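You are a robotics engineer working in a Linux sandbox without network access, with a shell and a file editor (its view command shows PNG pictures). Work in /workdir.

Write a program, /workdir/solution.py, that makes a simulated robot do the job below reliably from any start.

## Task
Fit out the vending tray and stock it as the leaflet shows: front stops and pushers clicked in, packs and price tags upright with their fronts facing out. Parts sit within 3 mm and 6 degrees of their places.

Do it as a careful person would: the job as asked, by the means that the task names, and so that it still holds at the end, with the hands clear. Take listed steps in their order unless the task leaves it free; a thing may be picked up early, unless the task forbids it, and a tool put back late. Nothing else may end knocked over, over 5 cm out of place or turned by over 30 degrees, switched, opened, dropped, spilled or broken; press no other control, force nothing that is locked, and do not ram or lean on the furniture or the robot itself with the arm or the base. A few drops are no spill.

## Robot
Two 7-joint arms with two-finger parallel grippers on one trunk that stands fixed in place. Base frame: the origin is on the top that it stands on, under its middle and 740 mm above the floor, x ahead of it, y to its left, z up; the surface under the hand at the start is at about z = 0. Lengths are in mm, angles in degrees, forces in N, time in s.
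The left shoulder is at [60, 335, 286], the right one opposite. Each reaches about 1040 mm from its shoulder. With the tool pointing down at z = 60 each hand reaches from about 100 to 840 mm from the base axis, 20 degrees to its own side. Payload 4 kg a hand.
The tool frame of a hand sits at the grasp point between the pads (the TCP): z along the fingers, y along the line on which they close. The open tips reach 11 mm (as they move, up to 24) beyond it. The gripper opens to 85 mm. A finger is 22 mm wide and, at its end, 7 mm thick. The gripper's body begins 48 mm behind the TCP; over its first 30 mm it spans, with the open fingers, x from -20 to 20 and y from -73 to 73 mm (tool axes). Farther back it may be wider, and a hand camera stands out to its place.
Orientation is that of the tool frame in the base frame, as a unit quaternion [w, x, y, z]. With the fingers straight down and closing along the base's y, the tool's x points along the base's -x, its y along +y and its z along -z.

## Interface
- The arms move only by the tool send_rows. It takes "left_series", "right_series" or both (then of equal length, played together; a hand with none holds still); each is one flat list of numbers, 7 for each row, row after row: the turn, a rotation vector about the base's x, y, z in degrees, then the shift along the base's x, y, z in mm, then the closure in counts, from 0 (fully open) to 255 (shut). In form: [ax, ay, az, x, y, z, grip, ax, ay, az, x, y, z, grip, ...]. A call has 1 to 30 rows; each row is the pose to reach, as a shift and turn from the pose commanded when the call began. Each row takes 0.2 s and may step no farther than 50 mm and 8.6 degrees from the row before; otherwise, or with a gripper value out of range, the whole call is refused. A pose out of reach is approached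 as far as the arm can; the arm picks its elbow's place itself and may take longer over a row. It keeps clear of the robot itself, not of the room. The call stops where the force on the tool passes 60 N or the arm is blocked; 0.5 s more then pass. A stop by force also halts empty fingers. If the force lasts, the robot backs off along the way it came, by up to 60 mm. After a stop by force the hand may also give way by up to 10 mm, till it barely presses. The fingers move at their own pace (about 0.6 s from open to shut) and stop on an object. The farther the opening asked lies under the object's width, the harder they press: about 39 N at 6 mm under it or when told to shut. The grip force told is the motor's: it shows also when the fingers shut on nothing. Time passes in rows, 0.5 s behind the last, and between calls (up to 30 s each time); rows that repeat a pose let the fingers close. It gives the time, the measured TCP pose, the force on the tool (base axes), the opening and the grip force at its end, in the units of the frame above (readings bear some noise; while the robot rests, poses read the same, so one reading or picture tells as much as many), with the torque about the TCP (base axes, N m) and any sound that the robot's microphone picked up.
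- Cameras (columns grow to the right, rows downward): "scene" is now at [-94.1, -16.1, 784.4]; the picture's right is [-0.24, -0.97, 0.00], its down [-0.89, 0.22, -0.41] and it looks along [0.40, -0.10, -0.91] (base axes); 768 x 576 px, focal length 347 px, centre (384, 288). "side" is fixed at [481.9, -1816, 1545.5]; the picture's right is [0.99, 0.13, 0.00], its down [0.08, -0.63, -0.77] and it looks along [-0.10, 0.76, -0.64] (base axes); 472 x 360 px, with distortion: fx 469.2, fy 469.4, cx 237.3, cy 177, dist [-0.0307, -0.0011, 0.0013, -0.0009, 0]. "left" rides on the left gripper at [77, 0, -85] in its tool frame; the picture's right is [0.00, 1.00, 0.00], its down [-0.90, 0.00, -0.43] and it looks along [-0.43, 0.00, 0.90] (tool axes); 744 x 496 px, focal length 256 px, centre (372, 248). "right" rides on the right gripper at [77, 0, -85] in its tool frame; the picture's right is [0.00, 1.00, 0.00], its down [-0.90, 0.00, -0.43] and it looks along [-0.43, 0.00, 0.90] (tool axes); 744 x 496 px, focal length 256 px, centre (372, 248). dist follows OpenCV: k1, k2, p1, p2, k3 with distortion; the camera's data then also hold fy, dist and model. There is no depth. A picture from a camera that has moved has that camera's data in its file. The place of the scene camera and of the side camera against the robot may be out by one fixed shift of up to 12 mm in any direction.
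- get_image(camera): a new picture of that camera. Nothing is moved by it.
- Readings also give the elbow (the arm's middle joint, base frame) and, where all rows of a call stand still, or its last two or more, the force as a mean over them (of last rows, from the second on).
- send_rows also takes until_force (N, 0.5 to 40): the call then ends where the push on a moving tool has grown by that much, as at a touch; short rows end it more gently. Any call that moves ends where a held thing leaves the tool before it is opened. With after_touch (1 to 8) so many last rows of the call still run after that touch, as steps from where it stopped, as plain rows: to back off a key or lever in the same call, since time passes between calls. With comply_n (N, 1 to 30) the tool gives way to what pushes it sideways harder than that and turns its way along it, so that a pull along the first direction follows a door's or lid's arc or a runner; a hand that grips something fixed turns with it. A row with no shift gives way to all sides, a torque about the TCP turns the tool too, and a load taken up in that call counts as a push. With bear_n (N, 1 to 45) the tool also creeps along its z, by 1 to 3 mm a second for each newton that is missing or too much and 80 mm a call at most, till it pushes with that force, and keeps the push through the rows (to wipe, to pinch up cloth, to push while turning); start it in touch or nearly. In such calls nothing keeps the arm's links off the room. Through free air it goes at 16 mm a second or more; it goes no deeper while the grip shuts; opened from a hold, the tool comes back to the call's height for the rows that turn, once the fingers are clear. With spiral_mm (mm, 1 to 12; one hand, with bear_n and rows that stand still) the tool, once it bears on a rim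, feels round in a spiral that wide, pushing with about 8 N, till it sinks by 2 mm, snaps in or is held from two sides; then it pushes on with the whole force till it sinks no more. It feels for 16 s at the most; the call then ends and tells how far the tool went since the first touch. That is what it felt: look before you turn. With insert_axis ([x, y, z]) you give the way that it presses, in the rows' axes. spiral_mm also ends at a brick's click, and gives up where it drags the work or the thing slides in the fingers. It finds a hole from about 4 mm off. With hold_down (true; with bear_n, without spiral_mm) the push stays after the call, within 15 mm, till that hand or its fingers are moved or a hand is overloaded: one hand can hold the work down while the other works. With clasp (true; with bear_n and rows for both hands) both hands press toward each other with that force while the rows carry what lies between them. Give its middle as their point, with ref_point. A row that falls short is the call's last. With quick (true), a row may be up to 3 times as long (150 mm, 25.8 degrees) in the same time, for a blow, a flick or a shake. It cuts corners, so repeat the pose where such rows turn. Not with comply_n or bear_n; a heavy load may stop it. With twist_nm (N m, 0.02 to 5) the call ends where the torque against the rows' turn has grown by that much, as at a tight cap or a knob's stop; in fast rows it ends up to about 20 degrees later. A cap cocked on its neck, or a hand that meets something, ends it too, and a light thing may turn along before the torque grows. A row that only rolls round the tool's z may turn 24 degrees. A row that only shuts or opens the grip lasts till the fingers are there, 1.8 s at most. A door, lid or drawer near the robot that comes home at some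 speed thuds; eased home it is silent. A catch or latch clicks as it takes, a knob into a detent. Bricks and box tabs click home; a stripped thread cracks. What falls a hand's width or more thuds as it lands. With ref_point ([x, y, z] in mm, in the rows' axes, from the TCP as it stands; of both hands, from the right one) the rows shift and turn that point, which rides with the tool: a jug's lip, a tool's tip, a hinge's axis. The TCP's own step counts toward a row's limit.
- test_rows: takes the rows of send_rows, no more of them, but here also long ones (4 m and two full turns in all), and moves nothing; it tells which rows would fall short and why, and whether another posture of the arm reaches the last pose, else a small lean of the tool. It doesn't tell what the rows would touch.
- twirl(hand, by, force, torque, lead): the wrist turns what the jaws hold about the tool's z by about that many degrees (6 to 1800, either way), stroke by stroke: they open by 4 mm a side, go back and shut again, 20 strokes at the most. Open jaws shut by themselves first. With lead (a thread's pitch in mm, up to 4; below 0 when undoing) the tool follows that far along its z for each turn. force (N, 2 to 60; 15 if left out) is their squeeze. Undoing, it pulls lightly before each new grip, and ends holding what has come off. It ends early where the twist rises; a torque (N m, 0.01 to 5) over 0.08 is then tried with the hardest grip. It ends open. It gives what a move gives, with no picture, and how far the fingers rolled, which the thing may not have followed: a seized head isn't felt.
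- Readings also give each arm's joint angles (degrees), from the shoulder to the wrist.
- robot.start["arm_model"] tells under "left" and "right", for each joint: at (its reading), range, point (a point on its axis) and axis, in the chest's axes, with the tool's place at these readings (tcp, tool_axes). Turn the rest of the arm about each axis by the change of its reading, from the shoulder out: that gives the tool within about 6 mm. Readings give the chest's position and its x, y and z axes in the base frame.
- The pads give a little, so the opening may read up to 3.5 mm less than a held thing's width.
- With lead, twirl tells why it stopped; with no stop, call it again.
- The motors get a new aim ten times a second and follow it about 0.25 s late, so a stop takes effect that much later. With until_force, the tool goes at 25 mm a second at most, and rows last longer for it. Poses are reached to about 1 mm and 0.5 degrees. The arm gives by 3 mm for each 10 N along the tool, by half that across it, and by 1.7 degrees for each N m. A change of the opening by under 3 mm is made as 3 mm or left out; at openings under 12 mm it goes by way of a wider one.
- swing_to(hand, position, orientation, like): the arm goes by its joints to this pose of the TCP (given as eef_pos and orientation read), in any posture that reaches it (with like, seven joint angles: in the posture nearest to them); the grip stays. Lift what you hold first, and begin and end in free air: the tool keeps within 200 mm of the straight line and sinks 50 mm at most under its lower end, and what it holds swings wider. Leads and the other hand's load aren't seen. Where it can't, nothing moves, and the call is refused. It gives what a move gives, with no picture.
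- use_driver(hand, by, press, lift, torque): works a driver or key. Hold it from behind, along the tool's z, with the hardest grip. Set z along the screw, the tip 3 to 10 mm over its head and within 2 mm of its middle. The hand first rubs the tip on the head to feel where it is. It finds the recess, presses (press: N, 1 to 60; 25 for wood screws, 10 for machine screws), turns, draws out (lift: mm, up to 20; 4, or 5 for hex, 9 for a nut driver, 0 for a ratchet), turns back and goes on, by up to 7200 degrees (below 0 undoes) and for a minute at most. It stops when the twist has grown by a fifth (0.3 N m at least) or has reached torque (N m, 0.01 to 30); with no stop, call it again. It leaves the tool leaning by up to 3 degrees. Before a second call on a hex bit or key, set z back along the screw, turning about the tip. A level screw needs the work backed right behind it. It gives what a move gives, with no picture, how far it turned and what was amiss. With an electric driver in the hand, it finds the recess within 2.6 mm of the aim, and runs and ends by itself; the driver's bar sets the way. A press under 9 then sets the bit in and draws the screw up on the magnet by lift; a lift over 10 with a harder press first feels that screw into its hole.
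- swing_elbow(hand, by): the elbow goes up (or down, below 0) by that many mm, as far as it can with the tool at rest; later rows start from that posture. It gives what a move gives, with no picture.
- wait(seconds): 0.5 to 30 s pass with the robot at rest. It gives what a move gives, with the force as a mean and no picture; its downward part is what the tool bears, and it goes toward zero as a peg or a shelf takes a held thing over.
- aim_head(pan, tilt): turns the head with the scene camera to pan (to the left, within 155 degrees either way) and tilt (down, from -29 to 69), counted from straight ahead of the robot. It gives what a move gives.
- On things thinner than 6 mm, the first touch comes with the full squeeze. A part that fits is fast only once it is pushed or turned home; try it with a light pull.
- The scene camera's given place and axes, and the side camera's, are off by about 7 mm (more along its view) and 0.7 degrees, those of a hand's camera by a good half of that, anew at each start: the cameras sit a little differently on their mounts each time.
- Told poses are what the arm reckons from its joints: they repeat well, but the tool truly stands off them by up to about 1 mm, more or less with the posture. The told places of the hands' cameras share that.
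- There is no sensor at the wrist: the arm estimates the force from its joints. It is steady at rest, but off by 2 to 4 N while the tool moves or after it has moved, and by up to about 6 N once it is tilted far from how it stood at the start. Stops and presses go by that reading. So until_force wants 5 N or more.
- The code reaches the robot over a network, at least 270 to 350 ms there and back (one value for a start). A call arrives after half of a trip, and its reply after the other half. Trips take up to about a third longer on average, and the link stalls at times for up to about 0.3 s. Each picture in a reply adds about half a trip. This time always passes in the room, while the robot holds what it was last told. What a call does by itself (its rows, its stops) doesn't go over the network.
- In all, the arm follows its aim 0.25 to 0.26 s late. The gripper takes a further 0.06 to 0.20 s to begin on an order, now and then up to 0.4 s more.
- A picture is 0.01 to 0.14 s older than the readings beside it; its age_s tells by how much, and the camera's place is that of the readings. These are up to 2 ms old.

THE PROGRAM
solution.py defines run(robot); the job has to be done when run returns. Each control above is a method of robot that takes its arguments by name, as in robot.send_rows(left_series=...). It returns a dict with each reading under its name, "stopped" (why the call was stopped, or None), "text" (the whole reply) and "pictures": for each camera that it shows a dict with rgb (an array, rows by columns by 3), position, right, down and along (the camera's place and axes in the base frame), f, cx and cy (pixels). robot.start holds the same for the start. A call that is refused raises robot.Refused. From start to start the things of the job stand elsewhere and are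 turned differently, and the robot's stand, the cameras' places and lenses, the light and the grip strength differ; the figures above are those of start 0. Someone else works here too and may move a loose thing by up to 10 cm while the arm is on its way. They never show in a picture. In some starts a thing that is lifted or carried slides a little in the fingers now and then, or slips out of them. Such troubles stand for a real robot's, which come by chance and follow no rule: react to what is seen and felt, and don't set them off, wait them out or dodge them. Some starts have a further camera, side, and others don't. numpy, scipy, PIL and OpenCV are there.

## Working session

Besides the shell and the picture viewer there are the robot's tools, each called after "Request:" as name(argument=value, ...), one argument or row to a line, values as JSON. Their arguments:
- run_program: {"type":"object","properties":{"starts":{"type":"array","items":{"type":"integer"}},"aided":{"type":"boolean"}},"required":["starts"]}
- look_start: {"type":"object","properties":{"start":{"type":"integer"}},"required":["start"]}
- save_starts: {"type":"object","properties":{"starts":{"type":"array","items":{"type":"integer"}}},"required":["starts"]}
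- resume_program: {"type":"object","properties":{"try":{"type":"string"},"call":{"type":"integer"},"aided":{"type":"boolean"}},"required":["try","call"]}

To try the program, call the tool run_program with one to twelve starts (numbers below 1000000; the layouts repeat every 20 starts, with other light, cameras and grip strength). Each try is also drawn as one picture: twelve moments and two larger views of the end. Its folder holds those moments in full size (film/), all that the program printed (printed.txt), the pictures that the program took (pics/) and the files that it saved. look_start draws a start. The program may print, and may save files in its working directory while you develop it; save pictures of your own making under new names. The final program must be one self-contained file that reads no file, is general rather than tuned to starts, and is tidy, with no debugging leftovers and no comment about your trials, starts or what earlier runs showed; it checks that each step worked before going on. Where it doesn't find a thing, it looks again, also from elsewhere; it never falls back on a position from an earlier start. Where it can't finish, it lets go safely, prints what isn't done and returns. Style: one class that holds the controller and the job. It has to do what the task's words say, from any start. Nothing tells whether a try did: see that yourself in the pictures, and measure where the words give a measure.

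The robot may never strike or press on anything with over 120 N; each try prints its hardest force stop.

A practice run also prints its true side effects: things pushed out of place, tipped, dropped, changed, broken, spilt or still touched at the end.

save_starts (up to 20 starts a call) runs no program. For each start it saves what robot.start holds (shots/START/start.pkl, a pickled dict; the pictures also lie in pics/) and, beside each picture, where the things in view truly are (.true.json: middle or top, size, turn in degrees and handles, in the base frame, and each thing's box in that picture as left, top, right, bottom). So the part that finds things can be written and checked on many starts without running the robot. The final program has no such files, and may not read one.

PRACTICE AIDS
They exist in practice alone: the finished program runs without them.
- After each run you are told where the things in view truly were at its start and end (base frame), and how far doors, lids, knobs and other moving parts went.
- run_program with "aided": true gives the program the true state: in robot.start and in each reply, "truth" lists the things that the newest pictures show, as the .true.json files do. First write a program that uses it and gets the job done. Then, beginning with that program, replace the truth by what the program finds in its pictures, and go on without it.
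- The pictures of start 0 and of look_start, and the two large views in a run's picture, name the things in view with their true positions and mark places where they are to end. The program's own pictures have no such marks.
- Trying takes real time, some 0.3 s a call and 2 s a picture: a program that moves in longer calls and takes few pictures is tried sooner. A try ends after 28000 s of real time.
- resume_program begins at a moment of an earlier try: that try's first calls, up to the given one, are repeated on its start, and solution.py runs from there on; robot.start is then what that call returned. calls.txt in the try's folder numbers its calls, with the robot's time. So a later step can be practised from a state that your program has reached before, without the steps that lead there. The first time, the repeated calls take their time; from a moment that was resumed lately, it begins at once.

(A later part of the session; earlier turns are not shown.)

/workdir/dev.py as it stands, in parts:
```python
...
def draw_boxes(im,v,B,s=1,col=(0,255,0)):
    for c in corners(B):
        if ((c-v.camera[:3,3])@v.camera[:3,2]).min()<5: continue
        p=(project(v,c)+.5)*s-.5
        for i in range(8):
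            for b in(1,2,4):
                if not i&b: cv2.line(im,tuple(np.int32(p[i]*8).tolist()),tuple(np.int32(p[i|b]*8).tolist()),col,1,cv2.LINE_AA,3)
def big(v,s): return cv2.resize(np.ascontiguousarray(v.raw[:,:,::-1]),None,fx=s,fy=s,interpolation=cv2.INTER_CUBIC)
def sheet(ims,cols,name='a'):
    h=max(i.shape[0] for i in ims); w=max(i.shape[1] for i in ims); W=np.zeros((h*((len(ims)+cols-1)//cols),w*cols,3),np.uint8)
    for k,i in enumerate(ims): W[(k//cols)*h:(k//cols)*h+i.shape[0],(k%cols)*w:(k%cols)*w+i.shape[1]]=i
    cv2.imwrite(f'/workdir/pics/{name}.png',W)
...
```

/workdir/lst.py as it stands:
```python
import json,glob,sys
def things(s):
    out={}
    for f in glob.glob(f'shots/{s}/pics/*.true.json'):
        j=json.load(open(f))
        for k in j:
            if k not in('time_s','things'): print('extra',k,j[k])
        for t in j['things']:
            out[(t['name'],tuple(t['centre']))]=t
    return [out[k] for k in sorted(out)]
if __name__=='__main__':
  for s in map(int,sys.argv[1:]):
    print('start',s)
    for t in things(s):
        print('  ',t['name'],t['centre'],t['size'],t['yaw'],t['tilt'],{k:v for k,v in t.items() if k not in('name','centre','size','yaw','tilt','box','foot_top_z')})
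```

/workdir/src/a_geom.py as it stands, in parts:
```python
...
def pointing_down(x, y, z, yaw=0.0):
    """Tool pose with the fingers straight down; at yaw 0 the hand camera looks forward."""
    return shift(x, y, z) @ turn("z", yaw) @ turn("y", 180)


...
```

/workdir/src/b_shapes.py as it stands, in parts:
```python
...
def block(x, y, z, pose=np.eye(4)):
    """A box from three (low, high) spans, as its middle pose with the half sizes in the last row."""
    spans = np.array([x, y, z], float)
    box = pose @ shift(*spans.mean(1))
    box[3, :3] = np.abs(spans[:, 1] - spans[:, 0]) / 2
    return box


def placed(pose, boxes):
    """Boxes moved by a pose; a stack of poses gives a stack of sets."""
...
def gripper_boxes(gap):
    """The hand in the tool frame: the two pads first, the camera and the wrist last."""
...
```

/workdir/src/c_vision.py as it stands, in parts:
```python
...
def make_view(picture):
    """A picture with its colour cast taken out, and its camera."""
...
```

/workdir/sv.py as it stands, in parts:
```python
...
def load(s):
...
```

```bash
cd /workdir; cat src/d_parts.py
```

```text
# ---------------------------------------------------------------- finding the parts

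ON_TOP = np.array([20, 20, 0.3, 0.2, 0.2, 20])
LEANING = np.array([20, 20, 3, 8, 2, 20])
AT_SEAT = np.array([2, 2, 0.3, 0.5, 0.5, 2])
ASKEW = np.array([6, 6, 6, 12, 12, 8])
SURE, LIKELY = 0.66, 0.52


def colour_map(view, colour):
    """How much each pixel has this colour, from 0 to 1; white means brighter than what lies round."""
    if colour not in view.maps:
        hue, saturation, _ = np.moveaxis(cv2.cvtColor(view.rgb, cv2.COLOR_RGB2HSV), -1, 0)
        if colour == "white":
            coarse = np.where(view.blind | (saturation > 0.3), 0.9, np.maximum(view.light, 0.9))[::12, ::12]
            span = int(np.clip(5500 / view.camera[2, 3], 9, 33))
            level = cv2.GaussianBlur(percentile_filter(coarse, 60, span).astype(np.float32), (0, 0), 2)
            level = cv2.resize(level, view.light.shape[::-1])
            step = np.clip(0.9 * (view.ceiling - level), 0.04, 0.32 * level)
            value = ramp((view.light - level) / step, 0.3, 1.0) * ramp(saturation, 0.32, 0.22)
        else:
            middle, width, least, most = HUES[colour]
            value = (ramp(np.abs(wrap(hue - middle)), 1.3 * width, 0.8 * width)
                     * ramp(saturation, least - 0.05, least + 0.05) * ramp(saturation, most + 0.05, most - 0.05)
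                     * ramp(view.light, 0.08, 0.16))
        view.maps[colour] = value.astype(np.float32)
    return view.maps[colour]


def outlines(part, pose):
    """Convex corner sets that cover the part, and those that show its colour."""
    whole = [apply(pose, piece.points) for piece in part.shape.pieces]
    if part.colour != "white":
        return whole, whole
    return whole, [apply(pose, face) for piece in part.shape.pieces
                   for face, plane in zip(piece.faces, piece.planes) if plane[:3] @ pose[2, :3] > 0.8]


def painted(size, outlines_2d):
    image = np.zeros(size, np.uint8)
    for outline in outlines_2d:
        fill(image, outline)
    return image


def part_mask(view, part):
    return painted(view.light.shape, [project(view, p) for p in outlines(part, part.pose)[0]])


def part_boxes(parts):
    return np.concatenate([NO_BOXES] + [placed(part.pose, part.shape.boxes) for part in parts])


def part_edges(view, part, pose, reach, boxes):
    """The part's edges that this view should show: points, pixels found, normals, and how clear."""
    local, pieces = part.shape.edges[:, :3], part.shape.pieces
    origin = apply(inverse(pose), view.camera[:3, 3])
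    depth = np.linalg.norm(local - origin, axis=1)
    points, tangents = apply(pose, local), part.shape.edges[:, 3:] @ pose[:3, :3].T
    pixels, normals, along = image_normals(view, points, tangents)
    beside = normals @ view.camera[:3, :2].T @ pose[:3, :3] * (0.7 * depth / view.focal)[:, None]
    rays = unit(np.concatenate([local - beside, local + beside, local]) - origin)
    far, faces = (np.array(np.split(values, 3)) for values in piece_hits(origin, rays, pieces))
    ups = np.where(np.isfinite(far[:2]), faces[:2] @ pose[2, :3], -2.0)
    keep = far[2] > depth - 0.7
    if part.colour == "white":
        keep &= ups.max(0) > 0.6
    keep[keep] = ~unseen(view, points[keep], pixels[keep], normals[keep], np.concatenate([view.screens, boxes]))
    normals = normals * np.where(ups[0] < ups[1], -1, 1)[:, None]
    broadside = np.linalg.norm(np.cross(tangents, unit(points - view.camera[:3, 3])), axis=1)[keep]
    pixels, normals, along, ups = pixels[keep], normals[keep], along[keep], ups[:, keep, None]
    offsets, rgb = profiles(view.rgb, pixels, normals, along, reach + 2)
    slope = np.gradient(np.sqrt(rgb), axis=1)
    light = slope.mean(2)
    if part.colour == "white":
        strength = np.where((ups.max(0) > 0.8) & (ups.min(0) < 0.6), -light, np.abs(light))
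    else:
        share = profiles(colour_map(view, part.colour), pixels, normals, along, reach + 2)[1]
        inner, outer = np.roll(share, 3, 1), np.roll(share, -3, 1)
        tint = np.linalg.norm(slope - light[..., None], axis=2)
        crease = np.abs(np.gradient(np.sqrt(np.ptp(rgb, axis=2)), axis=1)) * ramp(np.minimum(inner, outer), 0, 0.5)
        strength = np.where(ups.min(0) < -1, np.hypot(light, 2 * tint) * ramp(inner - outer, 0, 0.4),
                            crease if part.prints else np.abs(light) * ramp(np.maximum(inner, outer), 0.2, 0.6))
    offset, strength = strongest_edge(strength[:, 4:-4], offsets[4:-4], reach)
    worth = broadside * np.where((ups.min(0)[:, 0] < -1) | (ups.max(0)[:, 0] > 0.8), 1.0, 0.5)
    return local[keep], pixels + offset[:, None] * normals, normals, ramp(strength, 0.005, 0.016), worth


def fit_part(views, part, pose, spread, frame, boxes, reaches):
    """Fits the part's edges; spread says how far each of six moves may go, in the axes of frame.

    Each view may be a little off against the others. Gives the pose, the pose as each view has it,
    and the share of the edges that were met.
    """
    rest = inverse(frame) @ pose
    slack = [0.004 * np.linalg.norm(view.camera[:3, 3] - pose[:3, 3]) * (len(views) > 1) + 1e-3 for view in views]
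    stiffness = 4 / np.r_[spread, np.repeat(slack, 2)] ** 2
    move = np.zeros(len(stiffness))

    def poses(m):
        common = frame @ small_move(m) @ rest
        return [shift(*view.camera[:3, :2] @ own) @ common for view, own in zip(views, m[6:].reshape(-1, 2))]

    def errors(m):
        return np.concatenate([misfit(*entry) for entry in zip(views, poses(m), found)])

    for reach in reaches:
        found = [part_edges(view, part, own, reach, boxes) for view, own in zip(views, poses(move))]
        clear, worth = (np.concatenate([edges[k] for edges in found]) for k in (3, 4))
        error = errors(move)
        slopes = np.stack([errors(move + step) - error for step in 0.01 * np.eye(len(move))], 1) / 0.01
        for _ in range(4):
            weighed = slopes.T * clear * worth / (1 + (error / (0.3 * reach)) ** 2)
            step = np.linalg.solve(weighed @ slopes + np.diag(stiffness), weighed @ error + stiffness * move)
            move, error = move - step, error - slopes @ step
    met = np.sum(worth * clear * np.exp(-0.5 * (error / 0.8) ** 2)) / (worth.sum() + 4)
    return frame @ small_move(move) @ rest, poses(move), met


def heading(pose, shape):
    """Direction of the longest side that does not stand up."""
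    axis = pose[:2, np.argmax(shape.size * np.linalg.norm(pose[:2, :3], axis=0))]
    return np.degrees(np.arctan2(axis[1], axis[0]))


def printed(part, points, normals):
    """For surface points of a part: 0 in its own colour, 1 on a printed panel, 0.5 on lettering."""
    found = np.zeros(len(points))
    across, down = np.abs(2 * points[:, 1] / part.shape.size[1]), 1 - points[:, 2] / part.shape.size[2]
    faces = normals[:, 0] < -0.9, normals[:, 0] > 0.9, np.abs(normals[:, 1]) > 0.9
    for face, panels in zip(faces, part.prints):
        for kind, middle, wide, high in panels:
            u, v = across / wide, np.abs(down - middle) / high
            found[face & ((np.hypot(u, v) if kind == "oval" else np.maximum(u, v)) < 1)] = 1 - 0.5 * (kind == "text")
    return found


def support(view, part, pose, others, boxes):
    """How well the colour fills the part's outline and ends there, for each way round it may be."""
    nothing = Record(scores=np.zeros(len(part.shape.alike)), share=0.0, pixels=0)
    whole, lit = ([project(view, p) for p in sets] for sets in outlines(part, pose))
    low = np.floor(np.vstack(whole).min(0)).astype(int) - 7
    size = np.ceil(np.vstack(whole).max(0)).astype(int) + 8 - low
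    if size.max() > 1200 or not lit:
        return nothing
    body, inner = (painted(size[::-1], [p - low for p in sets]) for sets in (whole, lit))
    rim = cv2.dilate(body, np.ones((11, 11), np.uint8)) > cv2.dilate(body, np.ones((3, 3), np.uint8))
    rows, columns = np.nonzero(rim | (inner > 0))
    some = np.linspace(0, len(rows) - 1, min(len(rows), 2500)).astype(int)
    pixels, within = np.c_[columns, rows][some] + low, inner[rows, columns][some] > 0
    seen = in_frame(view, pixels, 0)
    pixels[~seen] = 0
    origin = view.camera[:3, 3]
    rays = unit(np.c_[(pixels - view.centre) / view.focal, np.ones(len(pixels))] @ view.camera[:3, :3].T)
    start = apply(inverse(pose), origin)
    depth, normals = piece_hits(start, rays @ pose[:3, :3], part.shape.pieces)
    met = np.isfinite(depth)
    depth[~met] = np.linalg.norm(start - part.shape.middle)
    seen &= box_hits(origin, rays, np.concatenate([grown(view.screens, 1), boxes])) > depth - 2
    for other in others:
        if np.linalg.norm(other.pose[:2, 3] - pose[:2, 3]) < 220:
            limit = np.where(within | (other.colour != part.colour), depth, np.inf)
            seen &= ~(piece_hits(apply(inverse(other.pose), origin), rays @ other.pose[:3, :3],
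                                 other.shape.pieces)[0] < limit)
    values, own = colour_map(view, part.colour)[pixels[:, 1], pixels[:, 0]], seen & within & met
    if own.sum() < 12:
        return nothing
    spill = values[seen & ~within].sum() / max(1, (seen & ~within).sum())
    points = start + depth[own, None] * (rays[own] @ pose[:3, :3])
    prints = np.array([printed(part, apply(flip, points), normals[own] @ flip[:3, :3].T) for flip in part.shape.alike])
    scores = np.where(prints == 0.5, 0.75, np.abs(values[own] - prints)).mean(1)
    return Record(scores=scores - spill, share=own.sum() / (within & met).sum(),
                  pixels=own.sum() * len(rows) / len(some))


def hole_marks(view, part, pose, boxes):
    """For each hole that this view should show: from -1 where there is none to 1 where it is plain."""
    eye, marks = view.camera[:3, 3], []
    origin = apply(inverse(pose), eye)
    for hole in part.shape.holes:
        ray, depth = unit(hole - origin)[None], np.linalg.norm(hole - origin)
        pixels = project(view, apply(pose, [hole, *hole + 4.5 * CIRCLE]))
        first = min(piece_hits(origin, ray, part.shape.pieces)[0][0], box_hits(eye, ray @ pose[:3, :3].T, boxes)[0])
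        if abs(ray[0, 2]) > 0.4 and first > depth - 0.7 and in_frame(view, pixels).all():
            light = read(view.light, pixels[None])[0]
            marks.append(2 * ramp(abs(np.log(light[0] / np.median(light[1:]))), 0.0, 0.35) - 1)
    return marks


def resting(part, pose, boxes):
    """The nearest pose in which the part rests level on the table or on a low top."""
    middle = apply(pose, part.shape.middle)
    tops = boxes[:, 2, 3] + boxes[:, 3, 2]
    under = (tops < PLATE + 1) & (box_distance(middle * (1, 1, 0) + Z, boxes) < 0)
    ups = [(rest @ flip)[2, :3] for rest in part.shape.rests for flip in part.shape.alike]
    up = max(ups, key=lambda up: up @ pose[2, :3])
    lean = Rotation.align_vectors([Z], [pose[:3, :3] @ up])[0].as_rotvec(degrees=True)
    level = shift(*middle) @ small_move(np.r_[0, 0, 0, lean]) @ shift(*-middle) @ pose
    return raised(level, tops[under].max(initial=0) - apply(level, part.shape.points)[:, 2].min())


def rate(views, part, pose, spread, others, boxes, reaches):
    """The part fitted from this pose on: its pose, merit, and lead over the other ways round."""
    frame = shift(*pose[:2, 3]) @ turn("z", heading(pose, part.shape))
    things = np.concatenate([boxes, part_boxes(others)])
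    pose, own, edges = fit_part(views, part, pose, spread, frame, things, reaches)
    seen = [support(view, part, there, others, boxes) for view, there in zip(views, own)]
    marks = [mark for view, there in zip(views, own)
             for mark in hole_marks(view, part, there, np.concatenate([view.screens, things]))]
    weights = np.array([np.sqrt(one.pixels) * one.share for one in seen]) + 1e-9
    scores, share = np.average([one.scores for one in seen], 0, weights), max(one.share for one in seen)
    scores += [0.02 * ((pose @ flip)[2, 2] - abs(pose[2, 2])) for flip in part.shape.alike]
    merit = (scores.max() + edges) / 2 + 0.1 * sum(marks) / max(len(marks), 2)
    return Record(pose=pose @ part.shape.alike[np.argmax(scores)], share=share, merit=merit * ramp(share, -0.1, 0.25),
                  lead=np.diff(np.sort(np.r_[-1, scores]))[-1] * weights.sum())


def best_views(views, part, pose, most=3):
    """The nearest of the views that have the place in sight."""
    points = apply(pose, (part.shape.points + part.shape.middle) / 2)

    def in_sight(view):
        lines = points - view.camera[:3, 3]
        free = box_hits(view.camera[:3, 3], unit(lines), view.screens) > np.linalg.norm(lines, axis=1)
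        return np.mean(free & in_frame(view, project(view, points), 0)) > 0.4

    return sorted(filter(in_sight, views), key=lambda view: np.linalg.norm(view.camera[:3, 3] - pose[:3, 3]))[:most]


def judge(views, part, poses, others, boxes):
    """The best fit from any of these poses: level unless the pictures clearly show a lean."""
    views = best_views(views, part, poses[0]) or views[:1]
    trials = [rate(views, part, resting(part, pose, boxes), ON_TOP, others, boxes, (6, 3, 1.5)) for pose in poses]
    best = max(trials, key=lambda trial: trial.merit + 0.03 * (trial is trials[0]))
    if best.merit < 0.3:
        return best
    leaning = rate(views, part, best.pose, LEANING, others, boxes, (5, 4, 2.5, 1.5))
    leaning.merit -= 0.07
    return max(best, leaning, key=lambda trial: trial.merit)


def seat_fit(views, part, seat, others, boxes):
    """The fit of a part that should be in this seat: square in it unless the pictures clearly differ."""
    square = rate(views, part, seat, AT_SEAT, others, boxes, (4, 2.5, 1.5))
    askew = rate(views, part, seat, ASKEW, others, boxes, (9, 6, 3, 1.5))
    return askew if askew.merit > square.merit + 0.1 else square


def matches(view, part, image, seed, turns):
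    """Resting poses whose outlines match the colour round a place on the table, with their scores."""
    shape, eye, found = part.shape, view.camera[:3, 3], []
    step = 1.5 if shape.size.max() < 60 else 2.0
    for rest in shape.rests:
        height = apply(rest, shape.middle)[2] * (2 if part.colour == "white" else 1)
        scale = (eye[2] - height) / eye[2]
        trials = shift(*eye[:2] + (seed - eye[:2]) * scale) @ turn("z", turns) @ rest
        shadows = [[[(eye[:2] + (p[:, :2] - eye[:2]) * eye[2] / (eye[2] - p[:, 2:]) - seed)[:, ::-1] / step
                     for p in sets] for sets in outlines(part, pose)] for pose in trials]
        half = min(int(max(np.abs(np.vstack(whole)).max() for whole, _ in shadows)) + 5, 150)
        slack = int((0.2 * shape.size.max() + 8) / step)
        patch = rectify(view, image, level_grid(seed, (half + slack + 0.5) * step, step, 0))
        for pose, sets in zip(trials, shadows):
            body, inner = (painted((2 * half + 1,) * 2, [p + half for p in s]) for s in sets)
            rim = cv2.dilate(body, np.ones((7, 7), np.uint8)) - body
            pattern = (inner / (inner.sum() + 1) - 0.8 * rim / (rim.sum() + 1)).astype(np.float32)
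            over_seed = np.pad(cv2.dilate(inner, np.ones((7, 7), np.uint8)), slack)[
                half:half + 2 * slack + 1, half:half + 2 * slack + 1][::-1, ::-1]
            _, score, _, (column, row) = cv2.minMaxLoc(cv2.matchTemplate(patch, pattern, cv2.TM_CCORR) * over_seed)
            found.append((score, shift(*(np.array([row, column]) - slack) * step * scale) @ pose))
    return found


def guesses(view, part, boxes):
    """Places where this view may show a part of this kind: (score, pose), best first."""
    key = part.shape.name, part.colour
    if key in view.maps:
        return view.maps[key]
    image = colour_map(view, part.colour) * ~(view.blind | box_mask(view, boxes[boxes[:, 2, 3] > 60]))
    if part.prints:
        image = cv2.morphologyEx(image, cv2.MORPH_CLOSE, np.ones((9, 9), np.uint8))
    grid = level_grid(back_project(view, view.centre - (0, 100), 0), min(view.camera[2, 3] + 60, 750), 3.0, 0)
    flat = (rectify(view, image, grid) * on_table(grid)).astype(np.float32)
    long = part.shape.size.max() > 150
    mass = cv2.GaussianBlur(flat, (0, 0), 1.5 if long else 3.0) - cv2.GaussianBlur(flat, (0, 0), 15)
    slope = sum(k * s for k, s in zip((1, 1j), np.gradient(cv2.GaussianBlur(flat, (0, 0), 1.0)))) ** 2
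    found = []
    for _ in range(40 if long else 8):
        _, most, _, (column, row) = cv2.minMaxLoc(mass)
        if most < 0.12:
            break
        turns, spent = np.arange(0.0, 180.0 if len(part.shape.alike) > 1 else 360.0, 12), ((12, 12), 0.0)
        if long:
            across = np.angle(slope[max(row - 9, 0):row + 10, max(column - 9, 0):column + 10].sum(), True) / 2
            turns, spent = across + np.array([87.5, 90, 92.5, 270]), ((18, 5), -float(across))
        cv2.ellipse(mass, (column, row), *spent, 0, 360, 0, -1)
        found += sorted(matches(view, part, image, grid[row, column, :2], turns), key=lambda entry: -entry[0])[:30]
    kept = view.maps[key] = []
    for score, pose in sorted(found, key=lambda entry: -entry[0]):
        if score > 0.25 and not any(
                gap < 12 and angle < 30
                for gap, angle in (difference(part.shape, pose, other) for _, other in kept)):
            kept.append((score, pose))
    return kept


def difference(shape, a, b):
    """Distance and angle between two poses of a shape, whatever its symmetry."""
    cosine = max(np.sum(a[:3, :3] * (b @ flip)[:3, :3]) - 1 for flip in shape.alike) / 2
    return np.linalg.norm(apply(a - b, shape.middle)), np.degrees(np.arccos(np.clip(cosine, -1, 1)))


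def sought(views, part, others, boxes, hints=(), tries=8):
    """Searches the views for a part of this kind that the other parts do not account for."""
    taken = np.concatenate([grown(part_boxes(others), 3), grown(boxes[boxes[:, 2, 3] > 60], 5)])
    twins = grown(part_boxes([other for other in others if other.colour == part.colour]), 4)
    left = [(9.0, apply(pose, part.shape.middle), pose) for pose in hints]
    for view in views:
        for score, pose in guesses(view, part, boxes):
            middle = apply(pose, part.shape.middle)
            sight = middle + (0, 0, (middle[2] - 2) * (part.colour == "white")) - view.camera[:3, 3]
            if np.isinf(box_hits(view.camera[:3, 3], unit(sight[None]), twins)):
                left.append((score - np.linalg.norm(sight) / 2500, middle, pose))
    left = [(middle, pose) for _, middle, pose in sorted(left, key=lambda entry: -entry[0])
            if box_distance(middle, taken).min(initial=1) > 0]
    best, tries = Record(merit=0.0), tries + len(hints)
    while left and tries and best.merit < SURE:
        near = [np.linalg.norm(middle - left[0][0]) < 15 for middle, _ in left]
        poses = []
        for (_, pose), close in zip(left, near):
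            if close and len(poses) < 6 and all(difference(part.shape, pose, p)[1] > 15 for p in poses):
                poses.append(pose)
        left, tries = [entry for entry, close in zip(left, near) if not close], tries - 1
        found = judge(views, part, poses, others, boxes)
        if found.merit > best.merit and clearance(placed(found.pose, grown(part.shape.boxes, -1.9)),
                                                  part_boxes(others)) > -1:
            best = found
    return best


def on_table(points):
    return (np.abs(points[..., 0] - 225) < 425) & (np.abs(points[..., 1]) < 620)


def find_leaflet(view, bench):
    """Best match of the leaflet's three rows of three drawings: (score, pose of its foot)."""
    step, best = 4.0, (-1.0, None)
    u, w = np.meshgrid(np.arange(-300.0, 301.0, step), np.arange(0.0, 298.0, step))
    column, row = np.abs((u + 66.5) % 133 - 66.5), np.abs((w - 6.5) % 87 - 43.5)
    drawn = 0.6 * ((column < 45) & (row < 25) & (w < 265)) + 0.4 * ((column < 52) & (row < 33) & (w < 90) & (u < 66))
    pattern = cv2.GaussianBlur(np.where(np.abs(u) < 210, 1 - drawn, 0.65).astype(np.float32), (0, 0), 1.5)
    u, w = np.meshgrid(np.arange(-500.0, 501.0, step), w[:, 0])
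    light = cv2.GaussianBlur(view.light, (0, 0), 1.2)
    for x, yaw in itertools.product(np.arange(130.0, 330.0, 6.0), np.arange(-20.0, 21.0, 2.0)):
        foot = bench @ shift(x) @ turn("z", yaw)
        plane = rectify(view, light, apply(foot @ turn("y", 30), np.stack([0 * u, u, w], -1)))
        _, score, _, (place, _) = cv2.minMaxLoc(cv2.matchTemplate(plane, pattern, cv2.TM_CCOEFF_NORMED))
        if score > best[0]:
            best = score, foot @ shift(y=u[0, place] + 300)
    return best
```

```bash
cd /workdir; cat src/c_vision.py; cat rv.py ed.py lg.sh js.py t3.py
```

```text
# ---------------------------------------------------------------- pictures

HUES = {"orange": (19, 8, 0.40, 2), "red": (358, 9, 0.36, 2), "purple": (267, 20, 0.28, 2),
        "teal": (187, 11, 0.38, 2), "blue": (200, 25, 0.10, 0.47)}  # hue, width, saturation span


def ramp(value, low, high):
    return np.clip((value - low) / (high - low), 0, 1)


def camera_pose(picture):
    pose = shift(*picture["position"])
    axes = np.array([picture["right"], picture["down"], picture["along"]], float).T
    pose[:3, :3] = Rotation.from_matrix(axes).as_matrix()
    return pose


def make_view(picture):
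    """A picture with its colour cast taken out, and its camera."""
    rgb = cv2.GaussianBlur(np.asarray(picture["rgb"], np.float32), (0, 0), 0.7) + 2
    light = rgb.mean(2)
    usable = (light > 0.6 * np.percentile(light, 70)) & (rgb.max(2) < 252)
    tints = (rgb / light[..., None])[usable][::7]
    cast = np.median(tints, 0)
    cast = np.median(tints[np.abs(tints - cast).max(1) < 0.06], 0)
    gain = 1 / (cast * np.median(light[usable]))
    rgb = (rgb * gain).astype(np.float32)
    told = camera_pose(picture)
    return Record(rgb=rgb, light=rgb.mean(2), ceiling=257 * gain.mean(), told=told, camera=told, focal=float(picture["f"]),
                  centre=np.array([picture["cx"], picture["cy"]]) - 0.5, maps={},
                  blind=np.zeros(light.shape, bool), screens=np.zeros((0, 4, 4)))


def project(view, points):
    local = (np.asarray(points, float) - view.camera[:3, 3]) @ view.camera[:3, :3]
    return local[..., :2] / np.maximum(local[..., 2:], 1.0) * view.focal + view.centre


def back_project(view, pixels, height):
    """Where the rays of these pixels meet the level plane at this height."""
    pixels = np.asarray(pixels, float)
    rays = np.concatenate([(pixels - view.centre) / view.focal, np.ones(pixels.shape[:-1] + (1,))], -1)
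    rays = rays @ view.camera[:3, :3].T
    return view.camera[:3, 3] + rays * (height - view.camera[2, 3]) / np.minimum(rays[..., 2:], -1e-3)


def in_frame(view, pixels, margin=4):
    return np.all((pixels > margin) & (pixels < np.array(view.light.shape[::-1]) - 1 - margin), -1)


def read(image, pixels):
    """Values of an image at a table of (column, row) places."""
    if not pixels.size:
        return np.zeros(pixels.shape[:2] + image.shape[2:])
    return cv2.remap(image, pixels.astype(np.float32), None, cv2.INTER_LINEAR, borderMode=cv2.BORDER_REPLICATE)


def fill(image, outline, value=1):
    points = np.round(np.clip(outline, -2e4, 2e4) * 8).astype(np.int32)
    cv2.fillConvexPoly(image, cv2.convexHull(points), value, shift=3)


def box_mask(view, boxes):
    """The pixels that these boxes cover."""
    mask = np.zeros(view.light.shape, np.uint8)
    for points in corners(boxes):
        depth = (points - view.camera[:3, 3]) @ view.camera[:3, 2] - 15
        front, behind = depth > 0, depth <= 0
        if front.any():
            share = (depth[front, None] / (depth[front, None] - depth[behind]))[..., None]
            cuts = points[front, None] + share * (points[behind] - points[front, None])
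            fill(mask, project(view, np.vstack([points[front], cuts.reshape(-1, 3)])))
    return mask > 0


def level_grid(centre, half, step, height):
    """Points of a level square; rows run along x and columns along y."""
    line = np.arange(-int(half / step), int(half / step) + 1) * step
    x, y = np.meshgrid(centre[0] + line, centre[1] + line, indexing="ij")
    return np.stack([x, y, np.full_like(x, height)], -1)


def rectify(view, image, grid):
    pixels = project(view, grid).astype(np.float32)
    return cv2.remap(image, pixels[..., 0], pixels[..., 1], cv2.INTER_LINEAR)


def strongest_edge(strength, offsets, width):
    """Place and strength of the best edge in each profile, the near ones preferred."""
    peak = np.zeros_like(strength, bool)
    peak[:, 1:-1] = (strength[:, 1:-1] >= strength[:, :-2]) & (strength[:, 1:-1] > strength[:, 2:])
    worth = np.sqrt(np.maximum(strength, 0)) * peak * np.exp(-0.5 * (offsets / width) ** 2)
    k = np.clip(worth.argmax(1), 1, len(offsets) - 2)
    rows = np.arange(len(k))
    a, b, c = strength[rows, k - 1], strength[rows, k], strength[rows, k + 1]
    fine = np.clip(0.5 * (a - c) / np.minimum(a - 2 * b + c, -1e-9), -0.5, 0.5)
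    return offsets[k] + fine * (offsets[1] - offsets[0]), b * peak[rows, k]


def image_normals(view, points, tangents):
    pixels = project(view, points)
    along = unit(project(view, points + 0.5 * tangents) - pixels)
    return pixels, np.stack([-along[:, 1], along[:, 0]], -1), along


def profiles(image, pixels, normals, along, reach):
    """Image values across each edge point, smoothed along the edge."""
    offsets = np.arange(-reach - 1.0, reach + 1.01, 0.5)
    places = pixels[:, None] + offsets[:, None] * normals[:, None]
    return offsets, sum(read(image, places + k * along[:, None]) for k in (-1.2, 0, 1.2)) / 3


def unseen(view, points, pixels, normals, boxes, margin=2.0):
    """Which edge points lie out of the picture, or behind or just beside one of the boxes."""
    origin = view.camera[:3, 3]
    depth = np.linalg.norm(points - origin, axis=1)
    beside = normals @ view.camera[:3, :2].T * (margin * depth / view.focal)[:, None]
    hidden = ~in_frame(view, pixels)
    for side in (-1, 1):
        hidden |= box_hits(origin, unit(points + side * beside - origin), boxes) < depth - 2.5
    return hidden


# ---------------------------------------------------------------- finding the tray

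def borders(x, y, z, counts):
    """Points round a dark level rectangle, each with the direction from dark to bright."""
    along_x, along_y = (np.linspace(*span, count + 2)[1:-1] for span, count in zip((x, y), counts))
    return ([(u, y[k], z, 0, 2 * k - 1, 0) for k in (0, 1) for u in along_x]
            + [(x[k], v, z, 2 * k - 1, 0, 0) for k in (0, 1) for v in along_y])


STRIPES = np.array([row for y in LANES.values() for row in borders((-58, 58), (y - 3, y + 3), PLATE, (20, 4))])
FRAME = np.array(borders((-112.5, 83.5), (-154, 154), 3, (20, 30)))


def match_tray(view, centre, reach, yaws, step):
    """Best match of the tray's pattern of dark and bright round a place: (score, pose)."""
    grid = level_grid(centre, reach + 190, step, PLATE)
    light = rectify(view, np.minimum(view.light, 1.3) * ~view.blind, grid)
    seen = rectify(view, (~view.blind).astype(np.float32), grid)
    light += (1 - seen) * 0.8
    cells, best = level_grid((0, 0), 190, step, 0), (-1.0, None)
    for yaw in yaws:
        x, y = np.moveaxis(apply(turn("z", -yaw), cells), -1, 0)[:2]
        frame = (np.abs(x + 14) < 98) & (np.abs(y) < 154)
        plate = (np.abs(x + 8) < 72) & (np.abs(y) < 138)
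        stripes = (np.abs(x) < 58) & (np.abs(np.abs(np.abs(y) - 35) - 35) < 3)
        pattern = (1.0 - (frame & ~plate) - 2.0 * stripes).astype(np.float32)
        score = cv2.matchTemplate(light, pattern, cv2.TM_CCOEFF_NORMED)
        _, top, _, (column, row) = cv2.minMaxLoc(score)
        if top > best[0]:
            place = grid[row + len(cells) // 2, column + len(cells) // 2]
            best = top, shift(*place[:2]) @ turn("z", yaw)
    return best


def line_edges(view, lines, pose, reach, boxes):
    """Where this view shows these border points: the points, their pixels and image normals."""
    points, outward = apply(pose, lines[:, :3]), lines[:, 3:] @ pose[:3, :3].T
    pixels, normals, along = image_normals(view, points, np.cross(outward, Z))
    normals *= np.sign(np.sum((project(view, points + outward) - pixels) * normals, 1))[:, None]
    offsets, values = profiles(view.light, pixels, normals, along, reach)
    offset, strength = strongest_edge(np.gradient(values, axis=1), offsets, reach)
    good = (strength > 0.03) & ~unseen(view, points, pixels, normals, np.concatenate([view.screens, boxes]), 4.0)
    return lines[good, :3], (pixels + offset[:, None] * normals)[good], normals[good]


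def misfit(view, pose, edges):
    points, pixels, normals = edges[:3]
    return np.sum((project(view, apply(pose, points)) - pixels) * normals, 1)


def fit_lines(view, lines, pose, spread, boxes=NO_BOXES, reaches=(4, 2)):
    """A pose by the borders in one view, the borders seen, and how many of them fit."""
    move, edges = np.zeros(6), None
    for reach in reaches:
        edges = line_edges(view, lines, pose @ small_move(move), reach, boxes)
        move = least_squares(lambda m: np.r_[misfit(view, pose @ small_move(m), edges), m / spread],
                             move, loss="soft_l1", f_scale=0.5).x
    pose = pose @ small_move(move)
    return pose, edges, int(np.sum(np.abs(misfit(view, pose, edges)) < 0.7))


def calibrate(sightings, tray):
    """Solves for the tray's place and each camera's true place on its mount."""
    hands = sorted({view.hand for view, _ in sightings})

    def unpack(x):
        mounts = {hand: small_move(x[3 + 6 * k:9 + 6 * k]) for k, hand in enumerate(hands)}
        return tray @ shift(x[0], x[1]) @ turn("z", x[2]), mounts, x[3 + 6 * len(hands):].reshape(-1, 6)

    def errors(x):
        pose, mounts, slack = unpack(x)
        parts = [(slack / [0.4, 0.4, 0.4, 0.05, 0.05, 0.08]).ravel(),
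                 x[3:3 + 6 * len(hands)] / np.tile([8, 8, 8, 1, 1, 1], len(hands))]
        for (view, edges), own in zip(sightings, slack):
            camera = view.told @ mounts[view.hand] @ small_move(own)
            parts.append(misfit(Record(camera=camera, focal=view.focal, centre=view.centre), pose, edges))
        return np.concatenate(parts)

    x = least_squares(errors, np.zeros(3 + 6 * (len(hands) + len(sightings)))).x
    return unpack(least_squares(errors, x, loss="soft_l1").x)[:2]
from dev import *
SH={x.name:x for x in (DIVIDER,STOP,PUSHER,TAG,SMALL_PACK,LARGE_PACK)}
def restore(job,c):
    for k in ("gaps","mounts","tray","bench","leaflet","shunned"): setattr(job,k,c[k])
    for p,q in zip(job.parts,c["parts"]):
        vars(p).update(q,shape=SH[q["shape"]],place=None if q["place"] is None else job.places[q["place"]])
        if p.place: p.place.part=p
def loadf(f):
    d=pickle.load(open(f,'rb'))
    if 'pic' not in d:
        J=Stocker(Record(start=d['state'])); restore(J,d); return J
    pic=dict(d['pic'],rgb=cv2.imdecode(d['pic']['rgb'],1))
    J=Stocker(Record(start=d['state'],get_image=lambda camera:{'pictures':{camera:pic}})); restore(J,d)
    v=J.look(d['cam']); v.raw=pic['rgb']; v.file=f; return J,v,d['truth']
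def load(run,s,n): return loadf(f'/workdir/runs/{run:03d}_start{s}/v{n:03d}.pkl')
def overlay(J,v,s=2,tray=None):
    im=big(v,s)
    for p in J.parts:
        if p.hand: draw_part(im,v,p,J.tool(p.hand)@p.grip,s,(0,0,255))
        elif p.pose is not None: draw_part(im,v,p,p.pose,s)
    return im
if __name__=='__main__':
    run,s=map(int,sys.argv[1:3]); ims=[]
    for n in sys.argv[3:]:
        J,v,t=load(run,s,int(n.rstrip('r'))); z=2 if len(sys.argv)==4 else 1
        ims.append(big(v,z) if n.endswith('r') else overlay(J,v,z))
    sheet(ims,min(2,len(ims)))
def sub(f,a,b,n=1):
    f=f if '.' in f else __import__('glob').glob('/workdir/src/'+f+'_*.py')[0]
    s=open(f).read(); assert s.count(a)>=1,(f,a); assert n==0 or s.count(a)==1,('many',a); open(f,'w').write(s.replace(a,b))
def fn(f,name,new):
    """replace a function or method by name"""
    import re
    f=__import__('glob').glob('/workdir/src/'+f+'_*.py')[0]; s=open(f).read()
    m=re.search(r'^( *)def '+name+r'\(.*?(?=\n+^\1\S|\n+^\S|\n*\Z)',s,re.S|re.M); assert m,name
    new=new.strip('\n')
    if new: s=s[:m.start()]+new+s[m.end():]
    else: s=s[:m.start()]+s[m.end():].lstrip('\n')
    open(f,'w').write(s)
#!/bin/bash
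# lg.sh run start from to [grep]
awk -v a=$3 -v b=$4 '$1>=a && $1<=b' runs/$(printf %03d $1)_start$2/log.txt | sed 's/  */ /g; s/STOP.* \(\[[^]]*\] e \)/STOP \1/; s/\] e \(\[[^]]*\]\)\[[^]]*\]/] e\1/; s/true-est/T-E/' | grep -E "${5:-.}" | cut -c1-150
import pickle,glob,sys,numpy as np
np.set_printoptions(precision=0,suppress=True,linewidth=200)
def swivel(s,h):
    sd=1 if h=='left' else -1
    from scipy.spatial.transform import Rotation as R
    sh=np.array([60,335*sd,286.]); r=R.from_quat(np.roll(s[h+'_orientation'],-1)).as_matrix()
    w=np.array(s[h+'_eef_pos'])-309.5*r[:,2]-sh; e=np.array(s[h+'_elbow'])-sh
    u=w/np.linalg.norm(w); up=np.array([0,0,1.])-u[2]*u; up/=np.linalg.norm(up); out=np.cross(up,u)*sd
    return np.degrees(np.arctan2(e@out,e@up))
if __name__=='__main__':
  for f in sorted(glob.glob(f'runs/{int(sys.argv[1]):03d}_start{sys.argv[2]}/v*.pkl')):
    d=pickle.load(open(f,'rb')); s=d['state']; h=d['cam']
    if h=='scene': continue
    print(f[-7:-4],h[0],int(s['clock']),np.array(s[h+'_eef_pos']),np.array(s[h+'_joint angles']),'sw %.0f'%swivel(s,h))
from sv import *
print([(s.name,len(s.grasps.pose)) for s in (DIVIDER,STOP,PUSHER,TAG,SMALL_PACK,LARGE_PACK)])
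for s in map(int,sys.argv[1:]):
    f,tray,m=CAL[s]; d=pickle.load(open(f,'rb')); F=pickle.load(open(f'/tmp/found{s}.pkl','rb'))
    J=Stocker(Record(start=d['start'])); J.tray=tray; J.bench=shift(*tray[:2,3]); J.leaflet=F.pop()
    for a,b,P in F:
        p=[p for p in J.parts if p.pose is None and (p.shape.name,p.colour)==(a,b)][0]; p.pose=P
    txt=f'{s}:'; t0=time.time()
    for pl in J.places:
        loose=[p for p in J.standing() if (p.shape,p.colour)==(pl.shape,pl.colour) and not p.place]
        if not loose: txt+=' --'; continue
        se=J.seatings(loose[0],pl); plan=min((J.plan(p,se) for p in loose),key=lambda x:x.cost)
        txt+=f" {pl.shape.name[0]}{pl.shape.name[1]}:{plan.hand[0]}{'H' if plan.handed else ''}{plan.cost:.1f}"+(f"/{lean_of(plan.tool):.0f}" if lean_of(plan.tool)>12 else '')
        if np.isinf(plan.cost): txt+=str(plan.part.pose[:2,3].round())
        plan.part.pose=tray@pl.pose; plan.part.place=pl
    print(txt,f'{time.time()-t0:.0f}s',flush=True)
```

```bash
cd /workdir; cat sv.py dev.py | head -80; ls shots | tr '\n' ' '; python3 - <<'E'
import json,glob,numpy as np
for s in range(20):
    fs=glob.glob(f'shots/{s}/pics/*.true.json')
    if not fs: print(s,'none'); continue
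    T={}
    for f in fs:
        d=json.load(open(f)); d=d if isinstance(d,list) else d.get('things',d)
        for t in d: T[t['name']]=t
    if s==0: print(list(T)); print(next(iter(T.values())))
    P=np.array([t.get('centre',t.get('top')) for t in T.values()])
    print(s,len(P),'x',P[:,0].min().round(),P[:,0].max().round(),'y',P[:,1].min().round(),P[:,1].max().round())
E
```

```text
from dev import *
from lst import things
CAL=pickle.load(open('cal.pkl','rb'))
KIND={'lane divider':(DIVIDER,'white'),'front stop':(STOP,'blue'),'lane pusher':(PUSHER,'orange'),'price tag':(TAG,None),'small battery pack':(SMALL_PACK,'purple'),'data cable pack':(SMALL_PACK,'teal'),'wall charger pack':(LARGE_PACK,'red')}
def load(s):
    f,tray,m=CAL[s]; d=pickle.load(open(f,'rb')); V={}
    for x in d['views']:
        v=hand_view(x['pic'],x['r'],x['hand'],x['hand'][0]+x['name']); setcam(v,m); V[v.name]=v
    tr=[]
    for t in d['start']['truth']:
        sh,col=KIND[t['name']]
        if col is None: col={75:'red',0:'teal',-75:'purple'}[int(round((t['centre'][1]-d['O'][1])/75)*75)]
        tr.append(Record(shape=sh,colour=col,tilt=t['tilt'],centre=np.array(t['centre']),pose=shift(*t['centre'])@turn('z',t['yaw']+90)@shift(*-sh.middle)))
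    return d,tray,V,tr
import pickle,glob,json,time,sys
for f in sorted(glob.glob('/workdir/src/[a-f]_*.py')): exec(compile(open(f).read(),f,'exec'))
np.set_printoptions(precision=2,suppress=True,linewidth=170)
def tool_of(r,h):
    T=shift(*r[h+'_eef_pos']); T[:3,:3]=Rotation.from_quat(r[h+'_orientation'],scalar_first=True).as_matrix(); return T
def hand_view(pic,r,h,name=''):
    v=make_view(pic); v.hand=h; v.name=name; v.tool=tool_of(r,h); v.raw=pic['rgb']; v.gap=r[h+'_finger_gap']
    v.screens=placed(v.tool,gripper_boxes(v.gap)[:-3]); v.blind=box_mask(v,grown(v.screens,4)); return v
def snapview(f,h):
    d=pickle.load(open(f,'rb')); return hand_view(d['pic'],d['r'],h,f.split('snap_')[1][:-4])
def calib(views,tray):
    S=[]
    for v in views:
        sc,p=match_tray(v,tray[:2,3],30,[np.degrees(np.arctan2(tray[1,0],tray[0,0]))],1.5)
        p,e,n=fit_lines(v,STRIPES,p,np.array([5,5,8,1,1,2.]),reaches=(7,4,2)); S.append((v,e)); v.q=(round(sc,2),n)
    return calibrate(S,tray)
def setcam(v,mounts):
    v.camera=v.told@mounts[v.hand]; v.blind=box_mask(v,grown(v.screens,1.5))
def draw_boxes(im,v,B,s=1,col=(0,255,0)):
    for c in corners(B):
        if ((c-v.camera[:3,3])@v.camera[:3,2]).min()<5: continue
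        p=(project(v,c)+.5)*s-.5
        for i in range(8):
            for b in(1,2,4):
                if not i&b: cv2.line(im,tuple(np.int32(p[i]*8).tolist()),tuple(np.int32(p[i|b]*8).tolist()),col,1,cv2.LINE_AA,3)
def big(v,s): return cv2.resize(np.ascontiguousarray(v.raw[:,:,::-1]),None,fx=s,fy=s,interpolation=cv2.INTER_CUBIC)
def sheet(ims,cols,name='a'):
    h=max(i.shape[0] for i in ims); w=max(i.shape[1] for i in ims); W=np.zeros((h*((len(ims)+cols-1)//cols),w*cols,3),np.uint8)
    for k,i in enumerate(ims): W[(k//cols)*h:(k//cols)*h+i.shape[0],(k%cols)*w:(k%cols)*w+i.shape[1]]=i
    cv2.imwrite(f'/workdir/pics/{name}.png',W)
def pyaw(T): return np.degrees(np.arctan2(T[1,0],T[0,0]))
def ortho(v,frame,a,b,plane,val,s=8,gain=1.0,gamma=.7):
    """a: (axis,from,to) across ; b: (axis,from,to) down ; plane axis = val"""
    ua=np.arange(a[1],a[2],np.sign(a[2]-a[1])/s); ub=np.arange(b[1],b[2],np.sign(b[2]-b[1])/s)
    P=np.zeros((len(ub),len(ua),3)); P[...,a[0]]=ua[None]; P[...,b[0]]=ub[:,None]; P[...,plane]=val
    px=project(v,apply(frame,P)).astype(np.float32)
    im=cv2.remap(np.ascontiguousarray(v.raw[:,:,::-1]),px[...,0],px[...,1],cv2.INTER_CUBIC)
    im=np.clip(255*(im/255.*gain)**gamma,0,255).astype(np.uint8)
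    st=1 if s>=10 else 2 if s>=5 else 10 if s>=1.5 else 20; lab=5 if s>=10 else 10 if s>=4 else 20 if s>=2 else 100 if s<1.5 else 50
    for k,(ax,f,t) in enumerate((a,b)):
        for u in range(int(min(f,t)),int(max(f,t))+1):
            if u%st: continue
            p=int(round(abs(u-f)*s)); L=12 if u%lab==0 else 5
            cv2.line(im,(p,0) if k==0 else (0,p),(p,L) if k==0 else (L,p),(0,255,255),1)
            if u%lab==0: cv2.putText(im,str(u),(p-12,24) if k==0 else (14,p+4),0,.4,(0,255,255),1)
    return im
def draw_part(im,v,part,pose,s,col=(0,255,0)):
    o=apply(inverse(pose),v.camera[:3,3]); L=part.shape.edges; d=np.linalg.norm(L[:,:3]-o,axis=1)
    L=L[piece_hits(o,unit(L[:,:3]-o),part.shape.pieces)[0]>d-.7]
    for p in (project(v,apply(pose,L[:,:3]))+.5)*s-.5:
        if np.abs(p).max()<1e4: cv2.circle(im,tuple(np.int32(p*8).tolist()),8,col,-1,cv2.LINE_AA,3)
def crop(im,v,pt,s,w,h=None):
    c=np.int32((project(v,pt)+.5)*s); h=h or w; im=cv2.copyMakeBorder(im,h,h,w,w,0); c=np.clip(c,0,[im.shape[1]-2*w,im.shape[0]-2*h]); return im[c[1]+h//2:c[1]+h//2+h,c[0]+w//2:c[0]+w//2+w]
0 1 10 11 12 13 14 15 16 17 18 19 2 3 4 5 6 7 8 9 ['lane divider', 'price tag', 'small battery pack', 'wall charger pack', 'data cable pack', 'front stop', 'lane pusher']
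{'name': 'lane divider', 'centre': [360.0, 73.0, 6.0], 'size': [4.0, 163.0, 40.0], 'yaw': 128.0, 'tilt': 90, 'foot_top_z': [4.0, 8.0], 'box': [284, 58, 324, 188]}
0 7 x 138.0 435.0 y -387.0 295.0
1 7 x 181.0 526.0 y -381.0 346.0
2 7 x 159.0 500.0 y -480.0 252.0
3 7 x 143.0 443.0 y -496.0 286.0
4 7 x 177.0 512.0 y -396.0 332.0
5 7 x 192.0 463.0 y -444.0 352.0
6 7 x 219.0 463.0 y -369.0 376.0
7 7 x 262.0 572.0 y -503.0 203.0
8 7 x 154.0 463.0 y -257.0 445.0
9 7 x 167.0 473.0 y -437.0 373.0
10 7 x 173.0 498.0 y -391.0 277.0
11 7 x 142.0 503.0 y -368.0 362.0
12 7 x 160.0 447.0 y -427.0 296.0
13 7 x 248.0 463.0 y -370.0 374.0
14 7 x 39.0 409.0 y -452.0 335.0
15 7 x 149.0 559.0 y -423.0 251.0
16 7 x 248.0 463.0 y -314.0 437.0
17 7 x 142.0 461.0 y -379.0 296.0
18 7 x 152.0 509.0 y -415.0 313.0
19 7 x 163.0 463.0 y -454.0 367.0
```

View /workdir/start0/pics/000_side.png

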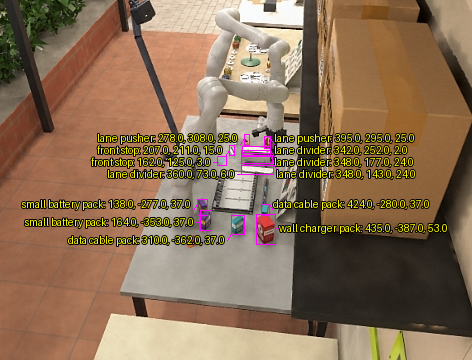

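```bash
cd /workdir; python3 - <<'E'
from dev import *
ims=[]
for s in range(20):
    d=pickle.load(open(f'shots/{s}/start.pkl','rb'))
    if 'side' not in d['pictures']: continue
    p=d['pictures']['side']; v=make_view(p); v.raw=p['rgb']; im=big(v,1)
    for sd in (1,-1):
        draw_boxes(im,v,placed(pointing_down(480,600*sd,330,120*sd),gripper_boxes(85)[-4:]))
    draw_boxes(im,v,np.array([block((-200,650),(-620,620),(-1,0))]),1,(0,0,255))
    cv2.putText(im,str(s),(5,25),0,.8,(0,255,255),2); ims.append(im)
print(len(ims)); sheet(ims,4)
print({s:CAL[s][1][:2,3].round() for CAL in [pickle.load(open('cal.pkl','rb'))] for s in CAL})
E
```

```text
10
{10: array([285., -50.]), 14: array([235., -50.]), 2: array([ 335., -100.]), 3: array([ 285., -150.]), 0: array([284., -99.]), 1: array([334.,  -0.]), 12: array([235., -50.]), 13: array([336., -50.]), 15: array([ 336., -100.]), 17: array([285.,   0.]), 18: array([335., -51.]), 19: array([335., -50.]), 7: array([ 335., -100.]), 8: array([335.,  50.])}
```

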